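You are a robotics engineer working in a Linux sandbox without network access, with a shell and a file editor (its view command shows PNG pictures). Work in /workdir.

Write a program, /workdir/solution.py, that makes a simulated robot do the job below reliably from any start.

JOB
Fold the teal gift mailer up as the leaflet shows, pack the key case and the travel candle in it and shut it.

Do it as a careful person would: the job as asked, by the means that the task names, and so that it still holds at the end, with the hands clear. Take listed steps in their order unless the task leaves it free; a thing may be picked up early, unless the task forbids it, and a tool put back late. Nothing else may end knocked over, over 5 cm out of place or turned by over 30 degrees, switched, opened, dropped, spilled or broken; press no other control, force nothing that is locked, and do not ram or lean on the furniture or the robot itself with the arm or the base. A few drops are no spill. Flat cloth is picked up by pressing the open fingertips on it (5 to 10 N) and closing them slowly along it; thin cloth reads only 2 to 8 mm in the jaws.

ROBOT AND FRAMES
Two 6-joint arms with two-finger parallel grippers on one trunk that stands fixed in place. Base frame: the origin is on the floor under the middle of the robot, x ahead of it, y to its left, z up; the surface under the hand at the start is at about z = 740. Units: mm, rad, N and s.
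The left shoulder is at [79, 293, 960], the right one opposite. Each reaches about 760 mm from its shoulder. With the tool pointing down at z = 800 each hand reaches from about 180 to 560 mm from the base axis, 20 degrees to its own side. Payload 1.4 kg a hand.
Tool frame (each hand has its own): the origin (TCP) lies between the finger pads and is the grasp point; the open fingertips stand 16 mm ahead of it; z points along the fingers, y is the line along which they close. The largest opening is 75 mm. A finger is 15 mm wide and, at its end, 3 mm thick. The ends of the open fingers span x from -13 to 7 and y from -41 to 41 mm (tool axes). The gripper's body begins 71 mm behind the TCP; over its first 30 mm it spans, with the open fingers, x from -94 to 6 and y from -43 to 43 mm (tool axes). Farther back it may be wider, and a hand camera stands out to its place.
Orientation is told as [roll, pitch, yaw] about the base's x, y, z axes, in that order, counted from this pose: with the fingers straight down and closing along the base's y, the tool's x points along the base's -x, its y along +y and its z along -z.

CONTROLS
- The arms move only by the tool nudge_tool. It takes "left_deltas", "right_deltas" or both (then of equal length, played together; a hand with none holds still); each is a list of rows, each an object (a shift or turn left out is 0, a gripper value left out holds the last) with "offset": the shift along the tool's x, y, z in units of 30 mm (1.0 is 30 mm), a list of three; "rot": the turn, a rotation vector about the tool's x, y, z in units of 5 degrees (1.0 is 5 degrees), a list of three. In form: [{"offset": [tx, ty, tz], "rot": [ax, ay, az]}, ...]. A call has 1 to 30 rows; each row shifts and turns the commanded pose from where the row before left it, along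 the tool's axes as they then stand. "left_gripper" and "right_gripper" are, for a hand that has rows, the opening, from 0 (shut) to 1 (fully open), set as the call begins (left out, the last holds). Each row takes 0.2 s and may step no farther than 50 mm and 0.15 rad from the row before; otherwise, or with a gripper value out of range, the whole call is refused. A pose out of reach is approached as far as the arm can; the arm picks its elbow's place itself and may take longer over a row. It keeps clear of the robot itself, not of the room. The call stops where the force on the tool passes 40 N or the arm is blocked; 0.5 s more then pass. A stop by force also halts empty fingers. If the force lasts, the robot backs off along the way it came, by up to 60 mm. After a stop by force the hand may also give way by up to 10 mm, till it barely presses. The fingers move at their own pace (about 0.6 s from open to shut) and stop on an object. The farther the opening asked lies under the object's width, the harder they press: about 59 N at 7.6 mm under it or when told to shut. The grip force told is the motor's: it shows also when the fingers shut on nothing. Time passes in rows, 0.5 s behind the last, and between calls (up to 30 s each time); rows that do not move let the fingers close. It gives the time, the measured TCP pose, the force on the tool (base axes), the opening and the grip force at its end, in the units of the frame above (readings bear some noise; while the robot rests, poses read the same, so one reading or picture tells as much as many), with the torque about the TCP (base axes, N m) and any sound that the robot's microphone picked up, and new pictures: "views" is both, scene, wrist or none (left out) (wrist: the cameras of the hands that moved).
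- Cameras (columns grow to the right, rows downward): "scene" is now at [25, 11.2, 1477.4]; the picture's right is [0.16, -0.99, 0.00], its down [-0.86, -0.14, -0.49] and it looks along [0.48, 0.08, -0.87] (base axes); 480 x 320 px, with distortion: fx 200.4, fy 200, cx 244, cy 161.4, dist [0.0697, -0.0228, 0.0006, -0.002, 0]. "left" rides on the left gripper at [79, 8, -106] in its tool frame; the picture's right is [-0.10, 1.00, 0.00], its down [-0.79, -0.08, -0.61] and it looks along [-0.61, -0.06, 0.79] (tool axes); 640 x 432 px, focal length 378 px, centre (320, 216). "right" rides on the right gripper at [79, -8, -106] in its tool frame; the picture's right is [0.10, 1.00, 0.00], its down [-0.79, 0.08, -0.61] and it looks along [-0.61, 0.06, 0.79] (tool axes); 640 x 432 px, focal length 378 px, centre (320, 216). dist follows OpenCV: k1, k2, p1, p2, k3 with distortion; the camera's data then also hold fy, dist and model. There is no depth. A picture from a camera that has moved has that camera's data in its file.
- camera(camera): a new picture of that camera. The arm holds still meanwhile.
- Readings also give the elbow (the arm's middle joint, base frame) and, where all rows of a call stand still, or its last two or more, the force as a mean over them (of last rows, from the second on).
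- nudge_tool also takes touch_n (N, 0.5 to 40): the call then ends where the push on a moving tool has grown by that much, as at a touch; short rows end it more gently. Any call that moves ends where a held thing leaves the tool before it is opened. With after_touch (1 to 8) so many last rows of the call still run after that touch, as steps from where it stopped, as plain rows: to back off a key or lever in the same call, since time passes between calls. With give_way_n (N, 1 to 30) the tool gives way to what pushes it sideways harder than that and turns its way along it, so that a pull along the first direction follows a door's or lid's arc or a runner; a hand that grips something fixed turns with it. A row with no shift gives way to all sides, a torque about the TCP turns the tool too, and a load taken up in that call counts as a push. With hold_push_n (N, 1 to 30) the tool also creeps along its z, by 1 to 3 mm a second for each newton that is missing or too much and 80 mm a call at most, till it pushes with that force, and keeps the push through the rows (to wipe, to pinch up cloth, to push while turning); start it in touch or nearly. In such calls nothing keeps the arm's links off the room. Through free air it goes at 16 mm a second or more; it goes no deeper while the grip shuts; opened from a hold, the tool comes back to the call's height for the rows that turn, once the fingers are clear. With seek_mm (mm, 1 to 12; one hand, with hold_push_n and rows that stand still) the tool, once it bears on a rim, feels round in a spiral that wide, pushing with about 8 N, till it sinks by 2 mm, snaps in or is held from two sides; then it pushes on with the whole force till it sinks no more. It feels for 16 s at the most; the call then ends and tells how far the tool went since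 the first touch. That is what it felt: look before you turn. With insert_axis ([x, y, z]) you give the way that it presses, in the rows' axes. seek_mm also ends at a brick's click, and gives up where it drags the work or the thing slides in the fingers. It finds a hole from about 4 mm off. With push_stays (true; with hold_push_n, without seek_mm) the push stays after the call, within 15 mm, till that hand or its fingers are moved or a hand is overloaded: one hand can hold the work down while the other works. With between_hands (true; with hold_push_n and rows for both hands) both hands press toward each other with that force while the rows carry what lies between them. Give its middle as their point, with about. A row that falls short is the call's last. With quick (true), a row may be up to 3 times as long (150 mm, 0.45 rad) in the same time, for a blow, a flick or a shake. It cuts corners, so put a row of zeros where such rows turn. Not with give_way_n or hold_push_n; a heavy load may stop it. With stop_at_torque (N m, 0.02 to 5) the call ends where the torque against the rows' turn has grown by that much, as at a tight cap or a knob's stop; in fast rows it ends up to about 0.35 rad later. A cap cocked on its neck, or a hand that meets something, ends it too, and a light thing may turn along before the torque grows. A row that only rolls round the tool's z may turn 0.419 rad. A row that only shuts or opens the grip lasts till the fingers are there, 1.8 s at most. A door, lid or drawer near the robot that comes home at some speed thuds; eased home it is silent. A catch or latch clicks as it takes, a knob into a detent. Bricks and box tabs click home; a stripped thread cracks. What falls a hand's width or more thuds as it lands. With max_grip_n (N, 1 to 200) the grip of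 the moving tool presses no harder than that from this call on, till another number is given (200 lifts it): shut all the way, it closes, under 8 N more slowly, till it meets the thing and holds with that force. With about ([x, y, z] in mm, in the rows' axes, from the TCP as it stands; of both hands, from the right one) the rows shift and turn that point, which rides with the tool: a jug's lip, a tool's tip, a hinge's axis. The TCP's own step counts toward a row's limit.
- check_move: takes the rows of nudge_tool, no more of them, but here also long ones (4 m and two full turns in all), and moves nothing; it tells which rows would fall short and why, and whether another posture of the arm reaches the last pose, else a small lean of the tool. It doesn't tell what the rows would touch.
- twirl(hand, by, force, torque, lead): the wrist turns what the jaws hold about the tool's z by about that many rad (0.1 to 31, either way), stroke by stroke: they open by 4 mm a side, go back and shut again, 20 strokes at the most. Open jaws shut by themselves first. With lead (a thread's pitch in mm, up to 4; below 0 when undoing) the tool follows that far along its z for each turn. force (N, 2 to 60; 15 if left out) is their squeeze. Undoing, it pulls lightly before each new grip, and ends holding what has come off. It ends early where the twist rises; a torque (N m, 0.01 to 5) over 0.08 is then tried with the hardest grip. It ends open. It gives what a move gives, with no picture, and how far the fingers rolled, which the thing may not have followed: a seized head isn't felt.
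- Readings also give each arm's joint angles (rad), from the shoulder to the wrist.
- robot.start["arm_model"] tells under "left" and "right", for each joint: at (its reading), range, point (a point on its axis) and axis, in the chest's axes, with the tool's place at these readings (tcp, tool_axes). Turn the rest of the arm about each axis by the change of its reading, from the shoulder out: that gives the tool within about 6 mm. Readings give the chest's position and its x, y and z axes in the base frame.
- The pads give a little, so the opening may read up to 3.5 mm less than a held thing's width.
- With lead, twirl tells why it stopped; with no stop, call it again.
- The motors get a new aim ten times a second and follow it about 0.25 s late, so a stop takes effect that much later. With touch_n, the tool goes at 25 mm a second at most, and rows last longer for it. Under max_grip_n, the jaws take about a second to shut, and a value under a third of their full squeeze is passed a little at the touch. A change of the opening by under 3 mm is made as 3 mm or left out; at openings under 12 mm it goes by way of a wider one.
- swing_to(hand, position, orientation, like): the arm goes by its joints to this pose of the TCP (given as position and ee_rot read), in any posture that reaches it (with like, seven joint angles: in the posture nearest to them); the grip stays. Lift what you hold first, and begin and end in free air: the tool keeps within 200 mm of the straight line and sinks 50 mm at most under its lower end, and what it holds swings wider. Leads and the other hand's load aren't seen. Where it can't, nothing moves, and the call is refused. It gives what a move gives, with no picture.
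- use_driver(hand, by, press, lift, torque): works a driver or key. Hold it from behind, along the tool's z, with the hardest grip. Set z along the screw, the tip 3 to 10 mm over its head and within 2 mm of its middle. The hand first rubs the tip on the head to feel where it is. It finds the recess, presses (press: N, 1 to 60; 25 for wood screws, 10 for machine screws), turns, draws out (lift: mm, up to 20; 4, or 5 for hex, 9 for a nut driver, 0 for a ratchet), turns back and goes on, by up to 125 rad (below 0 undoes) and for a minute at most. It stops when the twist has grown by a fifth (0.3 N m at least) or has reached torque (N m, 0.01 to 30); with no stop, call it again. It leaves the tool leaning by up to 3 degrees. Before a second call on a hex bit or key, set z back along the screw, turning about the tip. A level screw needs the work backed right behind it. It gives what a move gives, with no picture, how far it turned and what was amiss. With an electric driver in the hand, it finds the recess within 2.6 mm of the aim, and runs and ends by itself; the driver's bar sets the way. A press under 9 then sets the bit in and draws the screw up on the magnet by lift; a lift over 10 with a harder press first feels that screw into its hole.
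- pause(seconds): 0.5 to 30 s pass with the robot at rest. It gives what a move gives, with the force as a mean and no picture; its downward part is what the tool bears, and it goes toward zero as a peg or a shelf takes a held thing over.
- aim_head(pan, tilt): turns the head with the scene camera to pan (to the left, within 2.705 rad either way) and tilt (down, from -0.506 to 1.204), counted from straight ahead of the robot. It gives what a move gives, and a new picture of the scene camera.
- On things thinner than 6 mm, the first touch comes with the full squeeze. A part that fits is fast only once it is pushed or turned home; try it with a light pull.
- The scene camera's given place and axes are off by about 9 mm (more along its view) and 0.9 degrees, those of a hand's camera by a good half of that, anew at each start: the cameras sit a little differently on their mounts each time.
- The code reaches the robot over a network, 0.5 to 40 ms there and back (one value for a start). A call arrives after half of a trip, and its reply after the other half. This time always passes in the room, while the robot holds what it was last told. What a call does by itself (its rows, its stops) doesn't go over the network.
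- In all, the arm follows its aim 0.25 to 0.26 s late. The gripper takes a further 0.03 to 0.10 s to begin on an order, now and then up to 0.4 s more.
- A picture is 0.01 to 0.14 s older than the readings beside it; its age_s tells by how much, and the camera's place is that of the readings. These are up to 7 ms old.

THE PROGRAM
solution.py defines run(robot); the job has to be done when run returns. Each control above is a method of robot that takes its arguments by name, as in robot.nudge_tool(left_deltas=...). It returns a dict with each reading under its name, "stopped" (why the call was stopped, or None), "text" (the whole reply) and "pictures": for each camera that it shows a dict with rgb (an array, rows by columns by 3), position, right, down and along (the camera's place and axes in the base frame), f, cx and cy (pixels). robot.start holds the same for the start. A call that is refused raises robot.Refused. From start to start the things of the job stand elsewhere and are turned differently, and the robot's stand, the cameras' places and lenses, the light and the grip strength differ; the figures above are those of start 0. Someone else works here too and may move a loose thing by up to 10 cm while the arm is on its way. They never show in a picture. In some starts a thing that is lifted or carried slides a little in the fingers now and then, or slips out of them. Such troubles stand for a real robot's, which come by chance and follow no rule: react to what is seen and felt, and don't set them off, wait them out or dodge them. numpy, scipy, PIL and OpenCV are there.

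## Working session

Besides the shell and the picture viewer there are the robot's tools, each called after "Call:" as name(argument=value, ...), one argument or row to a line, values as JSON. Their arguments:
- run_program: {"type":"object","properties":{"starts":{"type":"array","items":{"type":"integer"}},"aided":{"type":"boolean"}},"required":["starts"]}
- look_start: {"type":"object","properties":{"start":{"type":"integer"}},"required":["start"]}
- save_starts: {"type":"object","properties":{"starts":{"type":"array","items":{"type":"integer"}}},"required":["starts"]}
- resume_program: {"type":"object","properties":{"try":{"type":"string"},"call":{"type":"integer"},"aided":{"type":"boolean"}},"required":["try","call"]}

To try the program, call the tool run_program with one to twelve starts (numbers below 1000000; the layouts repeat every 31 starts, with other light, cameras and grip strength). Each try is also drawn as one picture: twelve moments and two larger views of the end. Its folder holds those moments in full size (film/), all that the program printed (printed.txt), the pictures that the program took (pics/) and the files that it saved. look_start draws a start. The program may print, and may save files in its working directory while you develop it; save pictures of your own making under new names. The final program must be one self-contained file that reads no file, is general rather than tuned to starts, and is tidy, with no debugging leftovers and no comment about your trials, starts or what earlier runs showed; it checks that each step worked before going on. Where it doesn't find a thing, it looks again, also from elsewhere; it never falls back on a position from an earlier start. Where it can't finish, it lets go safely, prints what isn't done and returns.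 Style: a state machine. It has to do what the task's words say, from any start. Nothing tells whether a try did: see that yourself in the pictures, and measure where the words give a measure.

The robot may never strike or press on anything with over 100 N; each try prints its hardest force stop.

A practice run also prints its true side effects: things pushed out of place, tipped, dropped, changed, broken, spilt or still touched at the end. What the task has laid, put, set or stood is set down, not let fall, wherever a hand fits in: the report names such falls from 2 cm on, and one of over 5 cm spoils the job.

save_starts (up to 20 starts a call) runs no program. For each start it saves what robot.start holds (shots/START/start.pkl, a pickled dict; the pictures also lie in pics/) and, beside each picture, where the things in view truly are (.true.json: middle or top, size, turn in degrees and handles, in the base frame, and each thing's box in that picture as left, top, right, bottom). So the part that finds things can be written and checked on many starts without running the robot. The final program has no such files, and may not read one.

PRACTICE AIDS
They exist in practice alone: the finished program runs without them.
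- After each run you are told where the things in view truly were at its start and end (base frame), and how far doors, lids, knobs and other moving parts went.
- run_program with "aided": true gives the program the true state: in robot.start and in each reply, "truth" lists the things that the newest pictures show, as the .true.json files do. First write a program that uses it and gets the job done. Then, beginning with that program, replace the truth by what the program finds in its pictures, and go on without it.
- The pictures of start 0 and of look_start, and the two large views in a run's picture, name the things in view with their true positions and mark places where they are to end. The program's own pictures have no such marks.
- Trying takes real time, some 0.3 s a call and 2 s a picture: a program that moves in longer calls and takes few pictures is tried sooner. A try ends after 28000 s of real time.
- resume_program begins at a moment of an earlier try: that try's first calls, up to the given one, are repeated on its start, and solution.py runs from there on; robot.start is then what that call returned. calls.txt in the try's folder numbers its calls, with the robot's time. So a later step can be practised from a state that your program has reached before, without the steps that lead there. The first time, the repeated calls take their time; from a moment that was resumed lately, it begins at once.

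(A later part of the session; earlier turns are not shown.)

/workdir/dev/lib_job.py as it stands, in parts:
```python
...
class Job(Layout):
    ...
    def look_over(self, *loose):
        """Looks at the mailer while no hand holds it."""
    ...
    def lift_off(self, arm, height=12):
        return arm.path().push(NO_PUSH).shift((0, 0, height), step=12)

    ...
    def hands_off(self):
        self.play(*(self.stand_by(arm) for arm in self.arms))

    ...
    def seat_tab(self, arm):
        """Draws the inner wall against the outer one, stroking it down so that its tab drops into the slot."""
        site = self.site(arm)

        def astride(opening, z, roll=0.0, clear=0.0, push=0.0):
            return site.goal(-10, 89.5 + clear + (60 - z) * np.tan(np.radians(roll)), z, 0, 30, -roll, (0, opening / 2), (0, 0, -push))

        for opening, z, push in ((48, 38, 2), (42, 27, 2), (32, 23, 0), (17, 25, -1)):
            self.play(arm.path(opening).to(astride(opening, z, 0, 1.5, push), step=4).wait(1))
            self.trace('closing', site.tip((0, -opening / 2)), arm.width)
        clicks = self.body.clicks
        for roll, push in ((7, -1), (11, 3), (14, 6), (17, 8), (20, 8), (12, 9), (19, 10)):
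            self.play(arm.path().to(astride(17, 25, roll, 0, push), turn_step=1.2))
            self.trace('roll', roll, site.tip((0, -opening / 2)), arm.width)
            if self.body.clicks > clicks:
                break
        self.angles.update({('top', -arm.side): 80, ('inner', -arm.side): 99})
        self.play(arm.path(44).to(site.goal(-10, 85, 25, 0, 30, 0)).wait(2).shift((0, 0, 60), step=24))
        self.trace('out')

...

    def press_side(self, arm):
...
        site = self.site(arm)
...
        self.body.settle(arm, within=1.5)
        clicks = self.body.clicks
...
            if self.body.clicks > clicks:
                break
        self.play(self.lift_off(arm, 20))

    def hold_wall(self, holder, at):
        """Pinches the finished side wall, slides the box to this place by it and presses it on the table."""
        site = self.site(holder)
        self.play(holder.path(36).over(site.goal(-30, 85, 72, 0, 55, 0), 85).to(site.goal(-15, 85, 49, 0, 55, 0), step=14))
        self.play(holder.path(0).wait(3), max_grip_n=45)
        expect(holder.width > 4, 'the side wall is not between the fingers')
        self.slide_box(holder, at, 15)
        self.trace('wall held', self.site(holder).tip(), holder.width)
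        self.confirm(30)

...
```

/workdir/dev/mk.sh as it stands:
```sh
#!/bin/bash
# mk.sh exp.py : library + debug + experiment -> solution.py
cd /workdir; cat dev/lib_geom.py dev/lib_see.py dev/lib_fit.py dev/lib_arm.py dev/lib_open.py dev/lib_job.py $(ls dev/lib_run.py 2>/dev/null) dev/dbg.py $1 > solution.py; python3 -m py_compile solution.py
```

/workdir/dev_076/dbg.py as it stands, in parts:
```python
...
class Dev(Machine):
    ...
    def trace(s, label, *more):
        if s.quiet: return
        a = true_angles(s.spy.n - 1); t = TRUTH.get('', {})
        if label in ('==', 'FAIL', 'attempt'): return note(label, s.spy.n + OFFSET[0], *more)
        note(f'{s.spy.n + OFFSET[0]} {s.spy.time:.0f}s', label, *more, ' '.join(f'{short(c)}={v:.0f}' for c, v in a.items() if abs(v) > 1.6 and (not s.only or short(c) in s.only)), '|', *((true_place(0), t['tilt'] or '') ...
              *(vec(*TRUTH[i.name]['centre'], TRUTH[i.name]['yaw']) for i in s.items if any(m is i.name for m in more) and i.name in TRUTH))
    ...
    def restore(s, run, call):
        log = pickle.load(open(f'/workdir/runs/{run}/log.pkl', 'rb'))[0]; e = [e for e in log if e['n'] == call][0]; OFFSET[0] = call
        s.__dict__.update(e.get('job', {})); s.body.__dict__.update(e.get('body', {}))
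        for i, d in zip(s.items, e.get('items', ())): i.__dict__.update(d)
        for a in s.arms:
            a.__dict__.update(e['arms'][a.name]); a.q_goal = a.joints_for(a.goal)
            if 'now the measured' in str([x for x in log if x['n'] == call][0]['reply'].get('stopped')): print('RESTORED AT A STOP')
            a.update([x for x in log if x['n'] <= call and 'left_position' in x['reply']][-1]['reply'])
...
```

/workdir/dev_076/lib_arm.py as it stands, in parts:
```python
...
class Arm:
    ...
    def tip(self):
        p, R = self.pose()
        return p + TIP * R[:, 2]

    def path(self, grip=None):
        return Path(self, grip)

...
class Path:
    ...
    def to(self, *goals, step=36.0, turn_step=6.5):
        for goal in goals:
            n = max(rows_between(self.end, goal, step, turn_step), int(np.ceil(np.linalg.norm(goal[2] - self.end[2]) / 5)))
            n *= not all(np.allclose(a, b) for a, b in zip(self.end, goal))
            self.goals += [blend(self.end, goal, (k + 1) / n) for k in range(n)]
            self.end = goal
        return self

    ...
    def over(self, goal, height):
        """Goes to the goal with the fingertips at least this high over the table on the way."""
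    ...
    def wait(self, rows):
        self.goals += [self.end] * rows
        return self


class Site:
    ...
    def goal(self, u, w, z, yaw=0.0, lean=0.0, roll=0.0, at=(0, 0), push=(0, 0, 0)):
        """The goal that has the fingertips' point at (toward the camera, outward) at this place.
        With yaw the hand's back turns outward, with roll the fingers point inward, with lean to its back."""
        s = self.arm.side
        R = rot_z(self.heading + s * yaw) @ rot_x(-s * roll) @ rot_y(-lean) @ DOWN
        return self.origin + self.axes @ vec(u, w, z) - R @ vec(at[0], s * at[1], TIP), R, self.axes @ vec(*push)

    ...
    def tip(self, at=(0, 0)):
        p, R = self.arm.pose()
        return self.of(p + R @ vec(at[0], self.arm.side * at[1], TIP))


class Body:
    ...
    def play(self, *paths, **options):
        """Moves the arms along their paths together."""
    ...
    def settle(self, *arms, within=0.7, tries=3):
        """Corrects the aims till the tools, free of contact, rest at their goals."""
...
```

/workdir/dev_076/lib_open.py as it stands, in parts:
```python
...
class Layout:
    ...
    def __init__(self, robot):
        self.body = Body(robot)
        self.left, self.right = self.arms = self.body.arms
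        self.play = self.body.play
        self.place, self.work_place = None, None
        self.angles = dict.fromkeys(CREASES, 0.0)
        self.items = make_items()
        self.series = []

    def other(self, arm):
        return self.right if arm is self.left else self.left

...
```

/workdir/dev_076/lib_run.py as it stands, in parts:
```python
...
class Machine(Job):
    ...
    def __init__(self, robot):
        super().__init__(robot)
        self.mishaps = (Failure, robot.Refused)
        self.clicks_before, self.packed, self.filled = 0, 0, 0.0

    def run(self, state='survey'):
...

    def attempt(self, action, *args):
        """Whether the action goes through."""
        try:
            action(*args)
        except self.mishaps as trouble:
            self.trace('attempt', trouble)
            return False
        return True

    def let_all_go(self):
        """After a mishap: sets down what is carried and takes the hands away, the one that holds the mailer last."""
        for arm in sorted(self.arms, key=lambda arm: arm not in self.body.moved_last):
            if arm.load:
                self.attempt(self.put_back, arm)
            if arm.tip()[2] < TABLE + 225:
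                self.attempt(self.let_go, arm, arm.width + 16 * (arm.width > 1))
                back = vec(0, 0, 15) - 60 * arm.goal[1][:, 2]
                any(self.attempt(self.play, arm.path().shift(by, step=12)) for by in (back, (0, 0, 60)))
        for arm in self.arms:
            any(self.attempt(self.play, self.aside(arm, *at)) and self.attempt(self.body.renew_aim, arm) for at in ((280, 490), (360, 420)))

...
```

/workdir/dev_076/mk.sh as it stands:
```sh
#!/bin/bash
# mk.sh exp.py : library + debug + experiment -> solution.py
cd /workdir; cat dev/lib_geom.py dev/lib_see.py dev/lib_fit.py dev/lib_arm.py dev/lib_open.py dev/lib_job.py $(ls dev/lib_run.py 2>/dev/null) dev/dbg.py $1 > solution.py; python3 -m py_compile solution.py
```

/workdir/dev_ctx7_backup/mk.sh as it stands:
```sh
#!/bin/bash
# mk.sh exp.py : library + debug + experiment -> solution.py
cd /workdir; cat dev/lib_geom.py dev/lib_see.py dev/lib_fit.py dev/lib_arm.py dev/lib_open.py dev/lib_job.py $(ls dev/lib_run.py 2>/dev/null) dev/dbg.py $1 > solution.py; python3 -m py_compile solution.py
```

```bash
cd /workdir; python3 - <<'E'
import re
s=open('dev/lib_job.py').read()
old=s[s.index("    def press_side(self, arm):"):s.index("    def hold_wall(")]
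new='''    def press_side(self, arm):
        """Presses the tab home: the flat end of the fingers comes down on the wall top, which rises toward the inner wall."""
        site = self.site(arm)
        self.play(arm.path(0).over(site.goal(-8, 82, 69, -90, -3, 0), 85))
        self.body.settle(arm, within=1.5)
        clicks = self.body.clicks
        for force in (6, 12, 18):
            self.play(arm.path().to(site.goal(-8, 82, 63, -90, -3, 0, push=(0, 0, -force)), step=3).wait(1))
            self.trace('pressed', force, site.tip())
            if self.body.clicks > clicks:
                break
        self.play(self.lift_off(arm, 20))

'''
open('dev/lib_job.py','w').write(s.replace(old,new))
E
cat > dev/x.py <<'E'
def experiment(j):
    j.restore('076_start7',179)
    j.press_side(j.right)
    j.hands_off()
    j.look_over('back',('outer',1))
E
dev/mk.sh dev/x.py
```

```text
(no output)
```

Call:
resume_program(
  try="runs/076_start7",
  call=179,
  aided=true,
)

```text
start 7: the program ran to its end; ended at 420 s after 10 calls; force stops 0; side effects: none; picture: runs/077_start7/film.png
truly, at the start (base frame, mm): teal gift mailer middle [544.0, -1.0, 741.0], turned 107.0 degrees; key case middle [541.0, 363.0, 748.0], turned -64.0 degrees; teal gift mailer inside top [540.0, -2.0, 743.0], turned 107.0 degrees; travel candle middle [458.0, -224.0, 749.0], turned 131.0 degrees; teal gift mailer left lid wing middle [419.0, -142.0, 741.0], turned to 0.0 degrees (shut 90.0, open 0.0); teal gift mailer right inner wall middle [490.0, 174.0, 741.0], turned to -0.0 degrees (shut 90.0, open 0.0)
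truly, at the end (base frame, mm): teal gift mailer middle [432.0, 3.0, 741.0], turned -91.0 degrees; key case middle [541.0, 363.0, 748.0], turned -64.0 degrees; teal gift mailer inside top [436.0, 3.0, 743.0], turned -91.0 degrees; travel candle middle [405.0, -390.0, 749.0], turned 131.0 degrees; teal gift mailer left inner wall middle [435.0, 186.0, 743.0], turned to 0.0 degrees (shut 90.0, open 0.0); teal gift mailer right lid wing middle [482.0, -96.0, 851.0], turned to 0.2 degrees (shut 90.0, open 0.0); teal gift mailer left wall top middle [434.0, 154.0, 742.0], turned to -0.1 degrees (shut 90.0, open 0.0); teal gift mailer left lid wing middle [485.0, 101.0, 851.0], turned to 1.3 degrees (shut 90.0, open 0.0); teal gift mailer right wall top middle [431.0, -82.0, 801.0], turned to 83.1 degrees (shut 90.0, open 0.0); teal gift mailer right front ear middle [401.0, -82.0, 770.0], turned to 89.4 degrees (shut 90.0, open 0.0); teal gift mailer left outer wall middle [434.0, 121.0, 742.0], turned to 0.8 degrees (shut 90.0, open 0.0); teal gift mailer right outer wall middle [431.0, -86.0, 771.0], turned to 89.5 degrees (shut 90.0, open 0.0); teal gift mailer right inner wall middle [431.0, -78.0, 773.0], turned to 96.1 degrees (shut 90.0, open 0.0); teal gift mailer left back ear middle [463.0, 91.0, 770.0], turned to 81.7 degrees (shut 90.0, open 0.0); teal gift mailer front wall middle [380.0, 4.0, 771.0], turned to 88.4 degrees (shut 90.0, open 0.0); teal gift mailer lid middle [483.0, 2.0, 850.0], turned to 0.9 degrees (shut 90.0, open 0.0)
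truly, parts that move: teal gift mailer left lid wing turns from 90 (shut) to 0 (open) degrees: 0 at the start, -0.6 to 1.3 on the way, 1.3 at the end; teal gift mailer right inner wall turns from 90 (shut) to 0 (open) degrees: -0 at the start, -0 to 109.5 on the way, 96.1 at the end; teal gift mailer right wall top turns from 90 (shut) to 0 (open) degrees: -0 at the start, -0 to 88.7 on the way, 83.1 at the end; teal gift mailer left back ear turns from 90 (shut) to 0 (open) degrees: 0 at the start, -1.1 to 140.8 on the way, 81.7 at the end; teal gift mailer right outer wall turns from 90 (shut) to 0 (open) degrees: -0 at the start, -0.1 to 90.5 on the way, 89.5 at the end; teal gift mailer right back ear turns from 90 (shut) to 0 (open) degrees: 0 at the start, -4.5 to 146.6 on the way, 89.5 at the end; teal gift mailer tuck flap turns from 90 (shut) to 0 (open) degrees: -0 at the start, -0 to 2 on the way, 1.3 at the end; teal gift mailer left inner wall turns from 90 (shut) to 0 (open) degrees: -0 at the start, -0 to -0 on the way, 0 at the end
```

```bash
cd /workdir; cat runs/077_start7/trace.txt | cut -c1-200
```

```text
184 412s pressed 6 [-7.7 80.7 62.8] fr=82 ba=90 oR=90 tR=78 iR=102 feR=90 | [431.9   3.  -91.2] 
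185 413s pressed 12 [-8.  80.3 61.6] fr=82 ba=90 oR=90 tR=80 iR=99 feR=90 | [431.9   3.  -91.2] 
   SOUND 186 heard: click
186 414s pressed 18 [-8.5 79.8 61. ] fr=82 ba=90 oR=90 tR=82 iR=98 feR=90 | [431.9   3.  -91.2] 
189 420s fit [425.1   3.2 -90.7] 0.95 89 88 fr=88 beL=82 oR=90 tR=83 iR=96 feR=89 | [432.1   3.1 -90.8] 
```

```bash
cd /workdir; python3 - <<'E'
s=open('dev/lib_job.py').read()
s=s.replace("for force in (6, 12, 18):","for force in (10, 16, 22, 28):")
s=s.replace("site.goal(-8, 82, 69, -90, -3, 0)","site.goal(-8, 83, 69, -90, -3, 0)").replace("site.goal(-8, 82, 63, -90, -3, 0,","site.goal(-8, 83, 63, -90, -3, 0,")
old='''            self.play(arm.path().to(astride(17, 25, roll, 0, push), turn_step=1.2))
            self.trace('roll', roll, site.tip((0, -opening / 2)), arm.width)
            if self.body.clicks > clicks:
                break
'''
new='''            gave_way = self.attempt(self.play, arm.path().to(astride(17, 25, roll, 0, push), turn_step=1.2))
            self.trace('roll', roll, site.tip((0, -opening / 2)), arm.width)
            if self.body.clicks > clicks or not gave_way:
                break
'''
assert old in s
s=s.replace(old,new)
open('dev/lib_job.py','w').write(s)
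r=open('dev/lib_run.py').read()
att=r[r.index("    def attempt("):r.index("    def let_all_go(")]
r=r.replace(att,'').replace("        self.mishaps = (Failure, robot.Refused)\n","")
open('dev/lib_run.py','w').write(r)
o=open('dev/lib_open.py').read()
o=o.replace("        self.play = self.body.play\n","        self.play, self.mishaps = self.body.play, (Failure, robot.Refused)\n")
o=o.replace("    def other(self, arm):",att+"    def other(self, arm):")
open('dev/lib_open.py','w').write(o)
E
cat > dev/x.py <<'E'
def experiment(j):
    j.run()
E
dev/mk.sh dev/x.py
```

```text
(no output)
```

Call:
run_program(
  starts=[23,24,25,26,27,28,29,30,2,4,9,12],
  aided=true,
)

```text
start 23: the program ran to its end; ended at 583 s after 295 calls; force stops 0; side effects: none; picture: runs/078_start23/film.png
truly, at the start (base frame, mm): teal gift mailer middle [513.0, -48.0, 741.0], turned 49.0 degrees; key case middle [422.0, 293.0, 748.0], turned -88.0 degrees; teal gift mailer inside top [510.0, -46.0, 743.0], turned 49.0 degrees; travel candle middle [692.0, -271.0, 749.0], turned 175.0 degrees; teal gift mailer tuck flap middle [335.0, 107.0, 741.0], turned to -0.0 degrees (shut 90.0, open 0.0); teal gift mailer lid middle [392.0, 57.0, 741.0], turned to -0.0 degrees (shut 90.0, open 0.0); teal gift mailer left lid wing middle [327.0, -17.0, 741.0], turned to 0.0 degrees (shut 90.0, open 0.0); teal gift mailer right lid wing middle [457.0, 131.0, 741.0], turned to 0.0 degrees (shut 90.0, open 0.0); teal gift mailer back wall middle [452.0, 5.0, 741.0], turned to -0.0 degrees (shut 90.0, open 0.0); teal gift mailer left back ear middle [382.0, -77.0, 741.0], turned to 0.0 degrees (shut 90.0, open 0.0); teal gift mailer right back ear middle [524.0, 85.0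, 741.0], turned to 0.0 degrees (shut 90.0, open 0.0); teal gift mailer left outer wall middle [435.0, -137.0, 741.0], turned to -0.0 degrees (shut 90.0, open 0.0); teal gift mailer right outer wall middle [591.0, 40.0, 741.0], turned to -0.0 degrees (shut 90.0, open 0.0); teal gift mailer left wall top middle [413.0, -162.0, 741.0], turned to -0.0 degrees (shut 90.0, open 0.0); teal gift mailer right wall top middle [612.0, 65.0, 741.0], turned to -0.0 degrees (shut 90.0, open 0.0); teal gift mailer left inner wall middle [392.0, -186.0, 741.0], turned to -0.0 degrees (shut 90.0, open 0.0)
truly, at the end (base frame, mm): teal gift mailer middle [424.0, -4.0, 741.0], turned -94.0 degrees; key case middle [426.0, 27.0, 751.0], turned -4.0 degrees; teal gift mailer inside top [428.0, -5.0, 743.0], turned -94.0 degrees; travel candle middle [421.0, -32.0, 752.0], turned 169.0 degrees; teal gift mailer right wall top middle [415.0, -136.0, 784.0], turned to 51.8 degrees (shut 90.0, open 0.0)
truly, parts that move: teal gift mailer tuck flap turns from 90 (shut) to 0 (open) degrees: -0 at the start, -0 to 1.7 on the way, 1.2 at the end; teal gift mailer lid turns from 90 (shut) to 0 (open) degrees: -0 at the start, -0.4 to 14.1 on the way, 1 at the end; teal gift mailer left lid wing turns from 90 (shut) to 0 (open) degrees: 0 at the start, -0.6 to 3 on the way, 1.2 at the end; teal gift mailer right lid wing turns from 90 (shut) to 0 (open) degrees: 0 at the start, -0.6 to 0.3 on the way, -0.4 at the end; teal gift mailer back wall turns from 90 (shut) to 0 (open) degrees: -0 at the start, -0 to 137.9 on the way, 88.4 at the end; teal gift mailer left back ear turns from 90 (shut) to 0 (open) degrees: 0 at the start, -1.1 to 145.3 on the way, 89.4 at the end; teal gift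 mailer right back ear turns from 90 (shut) to 0 (open) degrees: 0 at the start, -4.7 to 146.1 on the way, 83.5 at the end; teal gift mailer left outer wall turns from 90 (shut) to 0 (open) degrees: -0 at the start, -0 to 90.4 on the way, 89.6 at the end
folding the lid's left wing: the side wall is not between the fingers
folding the lid's left wing: the side wall is not between the fingers
folding the lid's left wing: the side wall is not between the fingers
Not done: folding the lid's left wing; folding the lid's right wing; folding the tuck flap; shutting the lid

start 24: the program ran to its end; ended at 694 s after 355 calls; force stops 0; side effects: none; picture: runs/078_start24/film.png
truly, at the start (base frame, mm): teal gift mailer middle [471.0, 25.0, 741.0], turned 54.0 degrees; key case middle [372.0, 422.0, 748.0], turned -69.0 degrees; teal gift mailer inside top [467.0, 27.0, 743.0], turned 54.0 degrees; travel candle middle [553.0, -159.0, 749.0], turned 131.0 degrees; teal gift mailer right lid wing middle [397.0, 198.0, 741.0], turned to 0.0 degrees (shut 90.0, open 0.0); teal gift mailer tuck flap middle [279.0, 162.0, 741.0], turned to -0.0 degrees (shut 90.0, open 0.0); teal gift mailer lid middle [340.0, 118.0, 741.0], turned to -0.0 degrees (shut 90.0, open 0.0); teal gift mailer right back ear middle [469.0, 158.0, 741.0], turned to 0.0 degrees (shut 90.0, open 0.0); teal gift mailer back wall middle [405.0, 72.0, 741.0], turned to -0.0 degrees (shut 90.0, open 0.0); teal gift mailer left lid wing middle [283.0, 38.0, 741.0], turned to 0.0 degrees (shut 90.0, open 0.0); teal gift mailer right outer wall middle [539.0, 121.0, 741.0], turned to -0.0 degrees (shut 90.0, open 0.0); teal gift mailer left back ear middle [343.0, -16.0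, 741.0], turned to 0.0 degrees (shut 90.0, open 0.0); teal gift mailer right wall top middle [559.0, 147.0, 741.0], turned to -0.0 degrees (shut 90.0, open 0.0); teal gift mailer right inner wall middle [577.0, 173.0, 741.0], turned to -0.0 degrees (shut 90.0, open 0.0); teal gift mailer left outer wall middle [402.0, -71.0, 741.0], turned to -0.0 degrees (shut 90.0, open 0.0); teal gift mailer right front ear middle [598.0, 66.0, 741.0], turned to -0.0 degrees (shut 90.0, open 0.0)
truly, at the end (base frame, mm): key case middle [403.0, 1.0, 751.0], turned 0.0 degrees; teal gift mailer right wall top middle [404.0, -113.0, 801.0], turned to 78.7 degrees (shut 90.0, open 0.0)
truly, parts that move: teal gift mailer right lid wing turns from 90 (shut) to 0 (open) degrees: 0 at the start, -0.8 to 168.4 on the way, 94.2 at the end; teal gift mailer tuck flap turns from 90 (shut) to 0 (open) degrees: -0 at the start, -0 to 122 on the way, 88.1 at the end; teal gift mailer lid turns from 90 (shut) to 0 (open) degrees: -0 at the start, -7.6 to 91.4 on the way, 91.4 at the end; teal gift mailer right back ear turns from 90 (shut) to 0 (open) degrees: 0 at the start, -4.7 to 147.6 on the way, 89.5 at the end; teal gift mailer back wall turns from 90 (shut) to 0 (open) degrees: -0 at the start, -0 to 137.9 on the way, 91.2 at the end; teal gift mailer left lid wing turns from 90 (shut) to 0 (open) degrees: 0 at the start, -0.6 to 168.9 on the way, 94 at the end; teal gift mailer right outer wall turns from 90 (shut) to 0 (open) degrees: -0 at the start, -0.1 to 90.4 on the way, 89.6 at the end; teal gift mailer left back ear turns from 90 (shut) to 0 (open) degrees: 0 at the start, -1.2 to 138.1 on the way, 89.5 at the end
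moving the items out of the way: the travel candle has been moved
The mailer is folded, packed and shut.

start 25: the program ran to its end; ended at 663 s after 339 calls; force stops 0; side effects: none; picture: runs/078_start25/film.png
truly, at the start (base frame, mm): teal gift mailer middle [412.0, 60.0, 741.0], turned -114.0 degrees; key case middle [410.0, 409.0, 748.0], turned -144.0 degrees; teal gift mailer inside top [416.0, 58.0, 743.0], turned -114.0 degrees; travel candle middle [449.0, -161.0, 749.0], turned -26.0 degrees; teal gift mailer right inner wall middle [338.0, -107.0, 741.0], turned to -0.0 degrees (shut 90.0, open 0.0); teal gift mailer right wall top middle [351.0, -78.0, 741.0], turned to -0.0 degrees (shut 90.0, open 0.0); teal gift mailer right outer wall middle [364.0, -48.0, 741.0], turned to -0.0 degrees (shut 90.0, open 0.0); teal gift mailer right back ear middle [441.0, -71.0, 741.0], turned to 0.0 degrees (shut 90.0, open 0.0); teal gift mailer left front ear middle [383.0, 190.0, 741.0], turned to -0.0 degrees (shut 90.0, open 0.0); teal gift mailer right lid wing middle [519.0, -96.0, 741.0], turned to 0.0 degrees (shut 90.0, open 0.0); teal gift mailer left inner wall middle [487.0, 227.0, 741.0], turned to -0.0 degrees (shut 90.0, open 0.0)
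truly, at the end (base frame, mm): key case middle [405.0, -3.0, 751.0], turned 178.0 degrees; teal gift mailer right wall top middle [400.0, -117.0, 801.0], turned to 79.2 degrees (shut 90.0, open 0.0)
truly, parts that move: teal gift mailer right inner wall turns from 90 (shut) to 0 (open) degrees: -0 at the start, -0 to 107 on the way, 100 at the end; teal gift mailer right wall top turns from 90 (shut) to 0 (open) degrees: -0 at the start, -0 to 93.5 on the way, 79.2 at the end; teal gift mailer right outer wall turns from 90 (shut) to 0 (open) degrees: -0 at the start, -0 to 90.4 on the way, 89.6 at the end; teal gift mailer right back ear turns from 90 (shut) to 0 (open) degrees: 0 at the start, -4.6 to 149.1 on the way, 89.5 at the end; teal gift mailer left front ear turns from 90 (shut) to 0 (open) degrees: -0 at the start, -8.5 to 155.8 on the way, 90.8 at the end; teal gift mailer right lid wing turns from 90 (shut) to 0 (open) degrees: 0 at the start, -1.3 to 168.7 on the way, 94.4 at the end; teal gift mailer left inner wall turns from 90 (shut) to 0 (open) degrees: -0 at the start, -0 to 108.8 on the way, 99.3 at the end; teal gift mailer left wall top turns from 90 (shut) to 0 (open) degrees: -0 at the start, -0.1 to 98.4 on the way, 79.9 at the end
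The mailer is folded, packed and shut.

start 26: the program ran to its end; ended at 698 s after 361 calls; force stops 0; side effects: none; picture: runs/078_start26/film.png
truly, at the start (base frame, mm): teal gift mailer middle [465.0, -1.0, 741.0], turned -113.0 degrees; key case middle [340.0, 155.0, 748.0], turned -98.0 degrees; teal gift mailer inside top [468.0, -2.0, 743.0], turned -113.0 degrees; travel candle middle [472.0, -269.0, 749.0], turned 50.0 degrees; teal gift mailer right inner wall middle [394.0, -169.0, 741.0], turned to -0.0 degrees (shut 90.0, open 0.0); teal gift mailer right wall top middle [406.0, -140.0, 741.0], turned to -0.0 degrees (shut 90.0, open 0.0); teal gift mailer right outer wall middle [419.0, -110.0, 741.0], turned to -0.0 degrees (shut 90.0, open 0.0); teal gift mailer right front ear middle [350.0, -69.0, 741.0], turned to -0.0 degrees (shut 90.0, open 0.0); teal gift mailer front wall middle [390.0, 30.0, 741.0], turned to 0.0 degrees (shut 90.0, open 0.0); teal gift mailer left front ear middle [433.0, 129.0, 741.0], turned to -0.0 degrees (shut 90.0, open 0.0); teal gift mailer right back ear middle [496.0, -131.0, 741.0], turned to 0.0 degrees (shut 90.0, open 0.0); teal gift mailer left outer wall middle [510.0, 108.0, 741.0], turned to -0.0 degrees (shut 90.0, open 0.0); teal gift mailer right lid wing middle [575.0, -154.0, 741.0], turned to 0.0 degrees (shut 90.0, open 0.0); teal gift mailer left wall top middle [523.0, 138.0, 741.0], turned to -0.0 degrees (shut 90.0, open 0.0); teal gift mailer left inner wall middle [535.0, 168.0, 741.0], turned to -0.0 degrees (shut 90.0, open 0.0); teal gift mailer back wall middle [539.0, -32.0, 741.0], turned to -0.0 degrees (shut 90.0, open 0.0)
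truly, at the end (base frame, mm): key case middle [405.0, 16.0, 751.0], turned 1.0 degrees
truly, parts that move: teal gift mailer right inner wall turns from 90 (shut) to 0 (open) degrees: -0 at the start, -0 to 109.6 on the way, 100 at the end; teal gift mailer right wall top turns from 90 (shut) to 0 (open) degrees: -0 at the start, -0 to 90.6 on the way, 79.1 at the end; teal gift mailer right outer wall turns from 90 (shut) to 0 (open) degrees: -0 at the start, -0 to 90.5 on the way, 89.6 at the end; teal gift mailer right front ear turns from 90 (shut) to 0 (open) degrees: -0 at the start, -6.4 to 147.6 on the way, 89.5 at the end; teal gift mailer front wall turns from 90 (shut) to 0 (open) degrees: 0 at the start, 0 to 137.9 on the way, 89.2 at the end; teal gift mailer left front ear turns from 90 (shut) to 0 (open) degrees: -0 at the start, -6.4 to 149.9 on the way, 89.5 at the end; teal gift mailer right back ear turns from 90 (shut) to 0 (open) degrees: 0 at the start, -4.8 to 144.6 on the way, 89.5 at the end; teal gift mailer left outer wall turns from 90 (shut) to 0 (open) degrees: -0 at the start, -0 to 90.4 on the way, 89.6 at the end
The mailer is folded, packed and shut.

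start 27: the program ran to its end; ended at 745 s after 388 calls; force stops 0; side effects: none; picture: runs/078_start27/film.png
truly, at the start (base frame, mm): teal gift mailer middle [418.0, 71.0, 741.0], turned 44.0 degrees; key case middle [492.0, 348.0, 748.0], turned -175.0 degrees; teal gift mailer inside top [416.0, 74.0, 743.0], turned 44.0 degrees; travel candle middle [543.0, -194.0, 749.0], turned 22.0 degrees; teal gift mailer tuck flap middle [253.0, 240.0, 741.0], turned to -0.0 degrees (shut 90.0, open 0.0); teal gift mailer right lid wing middle [377.0, 255.0, 741.0], turned to 0.0 degrees (shut 90.0, open 0.0); teal gift mailer lid middle [306.0, 186.0, 741.0], turned to -0.0 degrees (shut 90.0, open 0.0); teal gift mailer right back ear middle [440.0, 203.0, 741.0], turned to 0.0 degrees (shut 90.0, open 0.0); teal gift mailer left inner wall middle [288.0, -56.0, 741.0], turned to -0.0 degrees (shut 90.0, open 0.0); teal gift mailer left lid wing middle [236.0, 117.0, 741.0], turned to 0.0 degrees (shut 90.0, open 0.0); teal gift mailer left front ear middle [397.0, -61.0, 741.0], turned to -0.0 degrees (shut 90.0, open 0.0); teal gift mailer back wall middle [362.0, 129.0, 741.0], turned to -0.0 degrees (shut 90.0, open 0.0); teal gift mailer left wall top middle [311.0, -34.0, 741.0], turned to -0.0 degrees (shut 90.0, open 0.0)
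truly, at the end (base frame, mm): key case middle [403.0, 8.0, 751.0], turned 178.0 degrees; teal gift mailer right wall top middle [401.0, -109.0, 801.0], turned to 78.3 degrees (shut 90.0, open 0.0)
truly, parts that move: teal gift mailer tuck flap turns from 90 (shut) to 0 (open) degrees: -0 at the start, -0 to 128.1 on the way, 88.2 at the end; teal gift mailer right lid wing turns from 90 (shut) to 0 (open) degrees: 0 at the start, -0.8 to 168.1 on the way, 94.1 at the end; teal gift mailer lid turns from 90 (shut) to 0 (open) degrees: -0 at the start, -6.8 to 91.4 on the way, 91.4 at the end; teal gift mailer right back ear turns from 90 (shut) to 0 (open) degrees: 0 at the start, -5 to 143.2 on the way, 89.5 at the end; teal gift mailer left inner wall turns from 90 (shut) to 0 (open) degrees: -0 at the start, -0 to 108.5 on the way, 99 at the end; teal gift mailer left lid wing turns from 90 (shut) to 0 (open) degrees: 0 at the start, -0.1 to 166.3 on the way, 92.8 at the end; teal gift mailer left front ear turns from 90 (shut) to 0 (open) degrees: -0 at the start, -4.2 to 150.5 on the way, 89.4 at the end; teal gift mailer back wall turns from 90 (shut) to 0 (open) degrees: -0 at the start, -0 to 138.1 on the way, 91.3 at the end
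finding the blank: the pictures of the blank do not agree
The mailer is folded, packed and shut.

start 28: the program ran to its end; ended at 680 s after 344 calls; force stops 0; side effects: none; picture: runs/078_start28/film.png
truly, at the start (base frame, mm): teal gift mailer middle [408.0, -56.0, 741.0], turned -57.0 degrees; key case middle [485.0, 287.0, 748.0], turned -150.0 degrees; teal gift mailer inside top [412.0, -54.0, 743.0], turned -57.0 degrees; travel candle middle [629.0, -212.0, 749.0], turned 74.0 degrees; teal gift mailer left inner wall middle [309.0, 97.0, 741.0], turned to -0.0 degrees (shut 90.0, open 0.0); teal gift mailer left wall top middle [326.0, 71.0, 741.0], turned to -0.0 degrees (shut 90.0, open 0.0); teal gift mailer left outer wall middle [344.0, 43.0, 741.0], turned to -0.0 degrees (shut 90.0, open 0.0); teal gift mailer left back ear middle [416.0, 78.0, 741.0], turned to 0.0 degrees (shut 90.0, open 0.0); teal gift mailer left front ear middle [283.0, -9.0, 741.0], turned to -0.0 degrees (shut 90.0, open 0.0); teal gift mailer left lid wing middle [489.0, 114.0, 741.0], turned to 0.0 degrees (shut 90.0, open 0.0); teal gift mailer back wall middle [476.0, -12.0, 741.0], turned to -0.0 degrees (shut 90.0, open 0.0); teal gift mailer front wall middle [341.0, -100.0, 741.0], turned to 0.0 degrees (shut 90.0, open 0.0); teal gift mailer lid middle [543.0, 32.0, 741.0], turned to -0.0 degrees (shut 90.0, open 0.0); teal gift mailer tuck flap middle [606.0, 73.0, 741.0], turned to -0.0 degrees (shut 90.0, open 0.0); teal gift mailer right front ear middle [400.0, -189.0, 741.0], turned to -0.0 degrees (shut 90.0, open 0.0); teal gift mailer right back ear middle [534.0, -103.0, 741.0], turned to 0.0 degrees (shut 90.0, open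 0.0)
truly, at the end (base frame, mm): key case middle [400.0, 9.0, 751.0], turned -180.0 degrees; teal gift mailer right wall top middle [396.0, -106.0, 801.0], turned to 79.9 degrees (shut 90.0, open 0.0)
truly, parts that move: teal gift mailer left inner wall turns from 90 (shut) to 0 (open) degrees: -0 at the start, -0 to 108.5 on the way, 97.8 at the end; teal gift mailer left wall top turns from 90 (shut) to 0 (open) degrees: -0 at the start, -0 to 99.3 on the way, 81.4 at the end; teal gift mailer left outer wall turns from 90 (shut) to 0 (open) degrees: -0 at the start, -0 to 90.6 on the way, 89.6 at the end; teal gift mailer left back ear turns from 90 (shut) to 0 (open) degrees: 0 at the start, -1.1 to 141.5 on the way, 89.5 at the end; teal gift mailer left front ear turns from 90 (shut) to 0 (open) degrees: -0 at the start, -8.4 to 152.9 on the way, 89.4 at the end; teal gift mailer left lid wing turns from 90 (shut) to 0 (open) degrees: 0 at the start, -0.5 to 163.8 on the way, 91.4 at the end; teal gift mailer back wall turns from 90 (shut) to 0 (open) degrees: -0 at the start, -0 to 138 on the way, 91.3 at the end; teal gift mailer front wall turns from 90 (shut) to 0 (open) degrees: 0 at the start, 0 to 138.9 on the way, 89.2 at the end
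The mailer is folded, packed and shut.

start 29: the program ran to its end; ended at 725 s after 389 calls; force stops 1, the hardest at 40 N; side effects: none; picture: runs/078_start29/film.png
truly, at the start (base frame, mm): teal gift mailer middle [440.0, 5.0, 741.0], turned 9.0 degrees; key case middle [272.0, 291.0, 748.0], turned 137.0 degrees; teal gift mailer inside top [440.0, 9.0, 743.0], turned 9.0 degrees; travel candle middle [431.0, -344.0, 749.0], turned -137.0 degrees; teal gift mailer left lid wing middle [318.0, 149.0, 741.0], turned to 0.0 degrees (shut 90.0, open 0.0); teal gift mailer lid middle [416.0, 164.0, 741.0], turned to -0.0 degrees (shut 90.0, open 0.0); teal gift mailer left front ear middle [346.0, -90.0, 741.0], turned to -0.0 degrees (shut 90.0, open 0.0); teal gift mailer tuck flap middle [404.0, 238.0, 741.0], turned to -0.0 degrees (shut 90.0, open 0.0); teal gift mailer left back ear middle [322.0, 67.0, 741.0], turned to 0.0 degrees (shut 90.0, open 0.0); teal gift mailer back wall middle [428.0, 85.0, 741.0], turned to -0.0 degrees (shut 90.0, open 0.0); teal gift mailer front wall middle [452.0, -75.0, 741.0], turned to 0.0 degrees (shut 90.0, open 0.0); teal gift mailer left outer wall middle [324.0, -13.0, 741.0], turned to -0.0 degrees (shut 90.0, open 0.0); teal gift mailer left wall top middle [291.0, -18.0, 741.0], turned to -0.0 degrees (shut 90.0, open 0.0); teal gift mailer right lid wing middle [513.0, 179.0, 741.0], turned to 0.0 degrees (shut 90.0, open 0.0); teal gift mailer left inner wall middle [259.0, -23.0, 741.0], turned to -0.0 degrees (shut 90.0, open 0.0); teal gift mailer right back ear middle [534.0, 100.0, 741.0], turned to 0.0 degrees (shut 90.0, open 0.0)
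truly, at the end (base frame, mm): key case middle [393.0, 5.0, 751.0], turned 179.0 degrees; teal gift mailer right wall top middle [395.0, -109.0, 801.0], turned to 79.8 degrees (shut 90.0, open 0.0)
truly, parts that move: teal gift mailer left lid wing turns from 90 (shut) to 0 (open) degrees: 0 at the start, -0.3 to 170.9 on the way, 95.2 at the end; teal gift mailer lid turns from 90 (shut) to 0 (open) degrees: -0 at the start, -7.6 to 91.4 on the way, 91.4 at the end; teal gift mailer left front ear turns from 90 (shut) to 0 (open) degrees: -0 at the start, -7.6 to 152.4 on the way, 89.4 at the end; teal gift mailer tuck flap turns from 90 (shut) to 0 (open) degrees: -0 at the start, -0 to 122.1 on the way, 88.1 at the end; teal gift mailer left back ear turns from 90 (shut) to 0 (open) degrees: 0 at the start, -1.1 to 143.1 on the way, 89.5 at the end; teal gift mailer back wall turns from 90 (shut) to 0 (open) degrees: -0 at the start, -0 to 137.8 on the way, 91.2 at the end; teal gift mailer front wall turns from 90 (shut) to 0 (open) degrees: 0 at the start, 0 to 138.5 on the way, 89.2 at the end; teal gift mailer left outer wall turns from 90 (shut) to 0 (open) degrees: -0 at the start, -0 to 90.4 on the way, 89.6 at the end
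moving the items out of the way: the travel candle has been moved
laying the blank straight: stopped in row 13 (left hand): the force on the tool passed its limit at 40 N (the readings are from after the stop); the commanded pose is now the measured one
The mailer is folded, packed and shut.

start 30: the program ran to its end; ended at 679 s after 351 calls; force stops 0; side effects: none; picture: runs/078_start30/film.png
truly, at the start (base frame, mm): teal gift mailer middle [298.0, 89.0, 741.0], turned -82.0 degrees; key case middle [438.0, 314.0, 748.0], turned -31.0 degrees; teal gift mailer inside top [302.0, 89.0, 743.0], turned -82.0 degrees; travel candle middle [312.0, -157.0, 749.0], turned -17.0 degrees; teal gift mailer right wall top middle [319.0, -61.0, 741.0], turned to -0.0 degrees (shut 90.0, open 0.0); teal gift mailer right front ear middle [234.0, -29.0, 741.0], turned to -0.0 degrees (shut 90.0, open 0.0); teal gift mailer right outer wall middle [315.0, -28.0, 741.0], turned to -0.0 degrees (shut 90.0, open 0.0); teal gift mailer right inner wall middle [324.0, -92.0, 741.0], turned to -0.0 degrees (shut 90.0, open 0.0); teal gift mailer right back ear middle [392.0, -6.0, 741.0], turned to 0.0 degrees (shut 90.0, open 0.0); teal gift mailer front wall middle [218.0, 77.0, 741.0], turned to 0.0 degrees (shut 90.0, open 0.0); teal gift mailer back wall middle [378.0, 100.0, 741.0], turned to -0.0 degrees (shut 90.0, open 0.0); teal gift mailer right lid wing middle [471.0, 14.0, 741.0], turned to 0.0 degrees (shut 90.0, open 0.0); teal gift mailer lid middle [457.0, 111.0, 741.0], turned to -0.0 degrees (shut 90.0, open 0.0); teal gift mailer left front ear middle [204.0, 184.0, 741.0], turned to -0.0 degrees (shut 90.0, open 0.0); teal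 gift mailer left outer wall middle [281.0, 205.0, 741.0], turned to -0.0 degrees (shut 90.0, open 0.0); teal gift mailer left back ear middle [361.0, 206.0, 741.0], turned to 0.0 degrees (shut 90.0, open 0.0)
truly, at the end (base frame, mm): teal gift mailer middle [409.0, -23.0, 741.0], turned -90.0 degrees; key case middle [411.0, 6.0, 751.0], turned 0.0 degrees; teal gift mailer right wall top middle [409.0, -108.0, 801.0], turned to 78.6 degrees (shut 90.0, open 0.0)
truly, parts that move: teal gift mailer right wall top turns from 90 (shut) to 0 (open) degrees: -0 at the start, -0.2 to 91.8 on the way, 78.6 at the end; teal gift mailer right front ear turns from 90 (shut) to 0 (open) degrees: -0 at the start, -5.2 to 150.8 on the way, 89.5 at the end; teal gift mailer right outer wall turns from 90 (shut) to 0 (open) degrees: -0 at the start, -0 to 90.5 on the way, 89.6 at the end; teal gift mailer right inner wall turns from 90 (shut) to 0 (open) degrees: -0 at the start, -0 to 107.1 on the way, 100.5 at the end; teal gift mailer right back ear turns from 90 (shut) to 0 (open) degrees: 0 at the start, -4.3 to 145.9 on the way, 89.5 at the end; teal gift mailer front wall turns from 90 (shut) to 0 (open) degrees: 0 at the start, 0 to 137.3 on the way, 89.2 at the end; teal gift mailer back wall turns from 90 (shut) to 0 (open) degrees: -0 at the start, -0 to 137.6 on the way, 91.3 at the end; teal gift mailer right lid wing turns from 90 (shut) to 0 (open) degrees: 0 at the start, -0.9 to 170 on the way, 94.8 at the end
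The mailer is folded, packed and shut.

start 2: the program ran to its end; ended at 703 s after 366 calls; force stops 0; side effects: none; picture: runs/078_start2/film.png
truly, at the start (base frame, mm): teal gift mailer middle [344.0, 55.0, 741.0], turned -110.0 degrees; key case middle [373.0, 431.0, 748.0], turned 99.0 degrees; teal gift mailer inside top [348.0, 54.0, 743.0], turned -110.0 degrees; travel candle middle [273.0, -262.0, 749.0], turned -85.0 degrees; teal gift mailer right wall top middle [292.0, -86.0, 741.0], turned to -0.0 degrees (shut 90.0, open 0.0); teal gift mailer right outer wall middle [304.0, -55.0, 741.0], turned to -0.0 degrees (shut 90.0, open 0.0); teal gift mailer right inner wall middle [281.0, -116.0, 741.0], turned to -0.0 degrees (shut 90.0, open 0.0); teal gift mailer right back ear middle [382.0, -73.0, 741.0], turned to 0.0 degrees (shut 90.0, open 0.0); teal gift mailer right front ear middle [233.0, -18.0, 741.0], turned to -0.0 degrees (shut 90.0, open 0.0); teal gift mailer right lid wing middle [461.0, -93.0, 741.0], turned to 0.0 degrees (shut 90.0, open 0.0); teal gift mailer back wall middle [421.0, 27.0, 741.0], turned to -0.0 degrees (shut 90.0, open 0.0); teal gift mailer left front ear middle [307.0, 184.0, 741.0], turned to -0.0 degrees (shut 90.0, open 0.0); teal gift mailer front wall middle [269.0, 83.0, 741.0], turned to 0.0 degrees (shut 90.0, open 0.0); teal gift mailer lid middle [495.0, 0.0, 741.0], turned to -0.0 degrees (shut 90.0, open 0.0); teal gift mailer left outer wall middle [385.0, 166.0, 741.0], turned to -0.0 degrees (shut 90.0, open 0.0); teal gift mailer left wall top middle [397.0, 197.0, 741.0], turned to -0.0 degrees (shut 90.0, open 0.0)
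truly, at the end (base frame, mm): key case middle [410.0, 12.0, 751.0], turned 1.0 degrees; mailer leaflet middle [694.0, 384.0, 873.0], turned -89.0 degrees
truly, parts that move: teal gift mailer right wall top turns from 90 (shut) to 0 (open) degrees: -0 at the start, -0 to 90.6 on the way, 80.7 at the end; teal gift mailer right outer wall turns from 90 (shut) to 0 (open) degrees: -0 at the start, -0 to 90.5 on the way, 89.6 at the end; teal gift mailer right inner wall turns from 90 (shut) to 0 (open) degrees: -0 at the start, -0 to 108.2 on the way, 98.5 at the end; teal gift mailer right back ear turns from 90 (shut) to 0 (open) degrees: 0 at the start, -4.3 to 149.8 on the way, 89.5 at the end; teal gift mailer right front ear turns from 90 (shut) to 0 (open) degrees: -0 at the start, -4 to 150.5 on the way, 89.4 at the end; teal gift mailer right lid wing turns from 90 (shut) to 0 (open) degrees: 0 at the start, 0 to 172 on the way, 96.5 at the end; teal gift mailer back wall turns from 90 (shut) to 0 (open) degrees: -0 at the start, -0 to 137.6 on the way, 91.3 at the end; teal gift mailer left front ear turns from 90 (shut) to 0 (open) degrees: -0 at the start, -4 to 149 on the way, 89.4 at the end
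packing the candle and the key case: stopped in row 4 (right hand): the held thing left the tool; the commanded pose is now the measured one
The mailer is folded, packed and shut.

start 4: the program ran to its end; ended at 682 s after 354 calls; force stops 0; side effects: none; picture: runs/078_start4/film.png
truly, at the start (base frame, mm): teal gift mailer middle [466.0, -114.0, 741.0], turned -114.0 degrees; key case middle [356.0, 83.0, 748.0], turned 35.0 degrees; teal gift mailer inside top [470.0, -116.0, 743.0], turned -114.0 degrees; travel candle middle [307.0, -342.0, 749.0], turned -115.0 degrees; teal gift mailer right inner wall middle [392.0, -281.0, 741.0], turned to -0.0 degrees (shut 90.0, open 0.0); teal gift mailer right wall top middle [405.0, -252.0, 741.0], turned to -0.0 degrees (shut 90.0, open 0.0); teal gift mailer right outer wall middle [418.0, -222.0, 741.0], turned to -0.0 degrees (shut 90.0, open 0.0); teal gift mailer right front ear middle [350.0, -180.0, 741.0], turned to -0.0 degrees (shut 90.0, open 0.0); teal gift mailer right back ear middle [495.0, -245.0, 741.0], turned to 0.0 degrees (shut 90.0, open 0.0); teal gift mailer right lid wing middle [573.0, -269.0, 741.0], turned to 0.0 degrees (shut 90.0, open 0.0); teal gift mailer front wall middle [392.0, -81.0, 741.0], turned to 0.0 degrees (shut 90.0, open 0.0); teal gift mailer back wall middle [540.0, -147.0, 741.0], turned to -0.0 degrees (shut 90.0, open 0.0); teal gift mailer lid middle [613.0, -179.0, 741.0], turned to -0.0 degrees (shut 90.0, open 0.0); teal gift mailer left front ear middle [437.0, 16.0, 741.0], turned to -0.0 degrees (shut 90.0, open 0.0); teal gift mailer left outer wall middle [514.0, -6.0, 741.0], turned to -0.0 degrees (shut 90.0, open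 0.0); teal gift mailer tuck flap middle [682.0, -210.0, 741.0], turned to -0.0 degrees (shut 90.0, open 0.0)
truly, at the end (base frame, mm): key case middle [403.0, 10.0, 751.0], turned 0.0 degrees; teal gift mailer right wall top middle [404.0, -104.0, 801.0], turned to 79.5 degrees (shut 90.0, open 0.0); teal gift mailer right outer wall middle [404.0, -108.0, 771.0], turned to 89.6 degrees (shut 90.0, open 0.0)
truly, parts that move: teal gift mailer right inner wall turns from 90 (shut) to 0 (open) degrees: -0 at the start, -0 to 107.3 on the way, 99.7 at the end; teal gift mailer right wall top turns from 90 (shut) to 0 (open) degrees: -0 at the start, -0 to 96.7 on the way, 79.5 at the end; teal gift mailer right outer wall turns from 90 (shut) to 0 (open) degrees: -0 at the start, -0.1 to 90.4 on the way, 89.6 at the end; teal gift mailer right front ear turns from 90 (shut) to 0 (open) degrees: -0 at the start, -7.3 to 149.6 on the way, 89.4 at the end; teal gift mailer right back ear turns from 90 (shut) to 0 (open) degrees: 0 at the start, -3.1 to 140.4 on the way, 89.5 at the end; teal gift mailer right lid wing turns from 90 (shut) to 0 (open) degrees: 0 at the start, -0.8 to 171.8 on the way, 96.3 at the end; teal gift mailer front wall turns from 90 (shut) to 0 (open) degrees: 0 at the start, 0 to 138.3 on the way, 89.3 at the end; teal gift mailer back wall turns from 90 (shut) to 0 (open) degrees: -0 at the start, -0 to 136.8 on the way, 91.2 at the end
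laying the blank straight: stopped in row 13 (right hand): the arm was blocked (hand on something outside); the commanded pose is now the measured one
The mailer is folded, packed and shut.

start 9: the program ran to its end; ended at 704 s after 357 calls; force stops 0; side effects: none; picture: runs/078_start9/film.png
truly, at the start (base frame, mm): teal gift mailer middle [386.0, -30.0, 741.0], turned 12.0 degrees; key case middle [453.0, 357.0, 748.0], turned -55.0 degrees; teal gift mailer inside top [385.0, -26.0, 743.0], turned 12.0 degrees; travel candle middle [487.0, -233.0, 749.0], turned -130.0 degrees; teal gift mailer lid middle [354.0, 127.0, 741.0], turned to -0.0 degrees (shut 90.0, open 0.0); teal gift mailer left lid wing middle [257.0, 107.0, 741.0], turned to 0.0 degrees (shut 90.0, open 0.0); teal gift mailer tuck flap middle [338.0, 201.0, 741.0], turned to -0.0 degrees (shut 90.0, open 0.0); teal gift mailer back wall middle [370.0, 50.0, 741.0], turned to -0.0 degrees (shut 90.0, open 0.0); teal gift mailer left back ear middle [265.0, 26.0, 741.0], turned to 0.0 degrees (shut 90.0, open 0.0); teal gift mailer right lid wing middle [450.0, 147.0, 741.0], turned to 0.0 degrees (shut 90.0, open 0.0); teal gift mailer right back ear middle [475.0, 70.0, 741.0], turned to 0.0 degrees (shut 90.0, open 0.0); teal gift mailer left outer wall middle [271.0, -54.0, 741.0], turned to -0.0 degrees (shut 90.0, open 0.0); teal gift mailer left wall top middle [238.0, -61.0, 741.0], turned to -0.0 degrees (shut 90.0, open 0.0); teal gift mailer left inner wall middle [207.0, -67.0, 741.0], turned to -0.0 degrees (shut 90.0, open 0.0); teal gift mailer right outer wall middle [502.0, -6.0, 741.0], turned to -0.0 degrees (shut 90.0, open 0.0); teal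 gift mailer front wall middle [402.0, -109.0, 741.0], turned to 0.0 degrees (shut 90.0, open 0.0)
truly, at the end (base frame, mm): key case middle [393.0, 4.0, 751.0], turned 0.0 degrees
truly, parts that move: teal gift mailer lid turns from 90 (shut) to 0 (open) degrees: -0 at the start, -8 to 91.5 on the way, 91.5 at the end; teal gift mailer left lid wing turns from 90 (shut) to 0 (open) degrees: 0 at the start, -0.8 to 172 on the way, 96.6 at the end; teal gift mailer tuck flap turns from 90 (shut) to 0 (open) degrees: -0 at the start, -0 to 121.8 on the way, 88.1 at the end; teal gift mailer back wall turns from 90 (shut) to 0 (open) degrees: -0 at the start, -0 to 138.4 on the way, 91.2 at the end; teal gift mailer left back ear turns from 90 (shut) to 0 (open) degrees: 0 at the start, -1.1 to 141.2 on the way, 89.5 at the end; teal gift mailer right lid wing turns from 90 (shut) to 0 (open) degrees: 0 at the start, -0.3 to 172 on the way, 96.6 at the end; teal gift mailer right back ear turns from 90 (shut) to 0 (open) degrees: 0 at the start, -5.5 to 145.6 on the way, 89.5 at the end; teal gift mailer left outer wall turns from 90 (shut) to 0 (open) degrees: -0 at the start, -0 to 90.4 on the way, 89.6 at the end
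The mailer is folded, packed and shut.

start 12: the program ran to its end; ended at 704 s after 376 calls; force stops 0; side effects: none; picture: runs/078_start12/film.png
truly, at the start (base frame, mm): teal gift mailer middle [438.0, -76.0, 741.0], turned 140.0 degrees; key case middle [527.0, 141.0, 748.0], turned -52.0 degrees; teal gift mailer inside top [435.0, -79.0, 743.0], turned 140.0 degrees; travel candle middle [552.0, -301.0, 749.0], turned 105.0 degrees; teal gift mailer tuck flap middle [285.0, -256.0, 741.0], turned to -0.0 degrees (shut 90.0, open 0.0); teal gift mailer left lid wing middle [409.0, -262.0, 741.0], turned to 0.0 degrees (shut 90.0, open 0.0); teal gift mailer lid middle [334.0, -198.0, 741.0], turned to -0.0 degrees (shut 90.0, open 0.0); teal gift mailer left back ear middle [468.0, -206.0, 741.0], turned to 0.0 degrees (shut 90.0, open 0.0)
truly, at the end (base frame, mm): key case middle [406.0, 16.0, 751.0], turned 0.0 degrees; teal gift mailer right wall top middle [405.0, -99.0, 801.0], turned to 79.2 degrees (shut 90.0, open 0.0)
truly, parts that move: teal gift mailer tuck flap turns from 90 (shut) to 0 (open) degrees: -0 at the start, -0 to 125.7 on the way, 88.2 at the end; teal gift mailer left lid wing turns from 90 (shut) to 0 (open) degrees: 0 at the start, -0.6 to 168 on the way, 94 at the end; teal gift mailer lid turns from 90 (shut) to 0 (open) degrees: -0 at the start, -7 to 91.4 on the way, 91.4 at the end; teal gift mailer left back ear turns from 90 (shut) to 0 (open) degrees: 0 at the start, -1.1 to 147.9 on the way, 89.5 at the end; teal gift mailer right lid wing turns from 90 (shut) to 0 (open) degrees: 0 at the start, -0.8 to 164.9 on the way, 92.2 at the end; teal gift mailer back wall turns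 from 90 (shut) to 0 (open) degrees: -0 at the start, -0 to 138.3 on the way, 91.3 at the end; teal gift mailer left outer wall turns from 90 (shut) to 0 (open) degrees: -0 at the start, -0 to 90.4 on the way, 89.5 at the end; teal gift mailer left wall top turns from 90 (shut) to 0 (open) degrees: -0 at the start, -0 to 99.4 on the way, 83.9 at the end
The mailer is folded, packed and shut.
```

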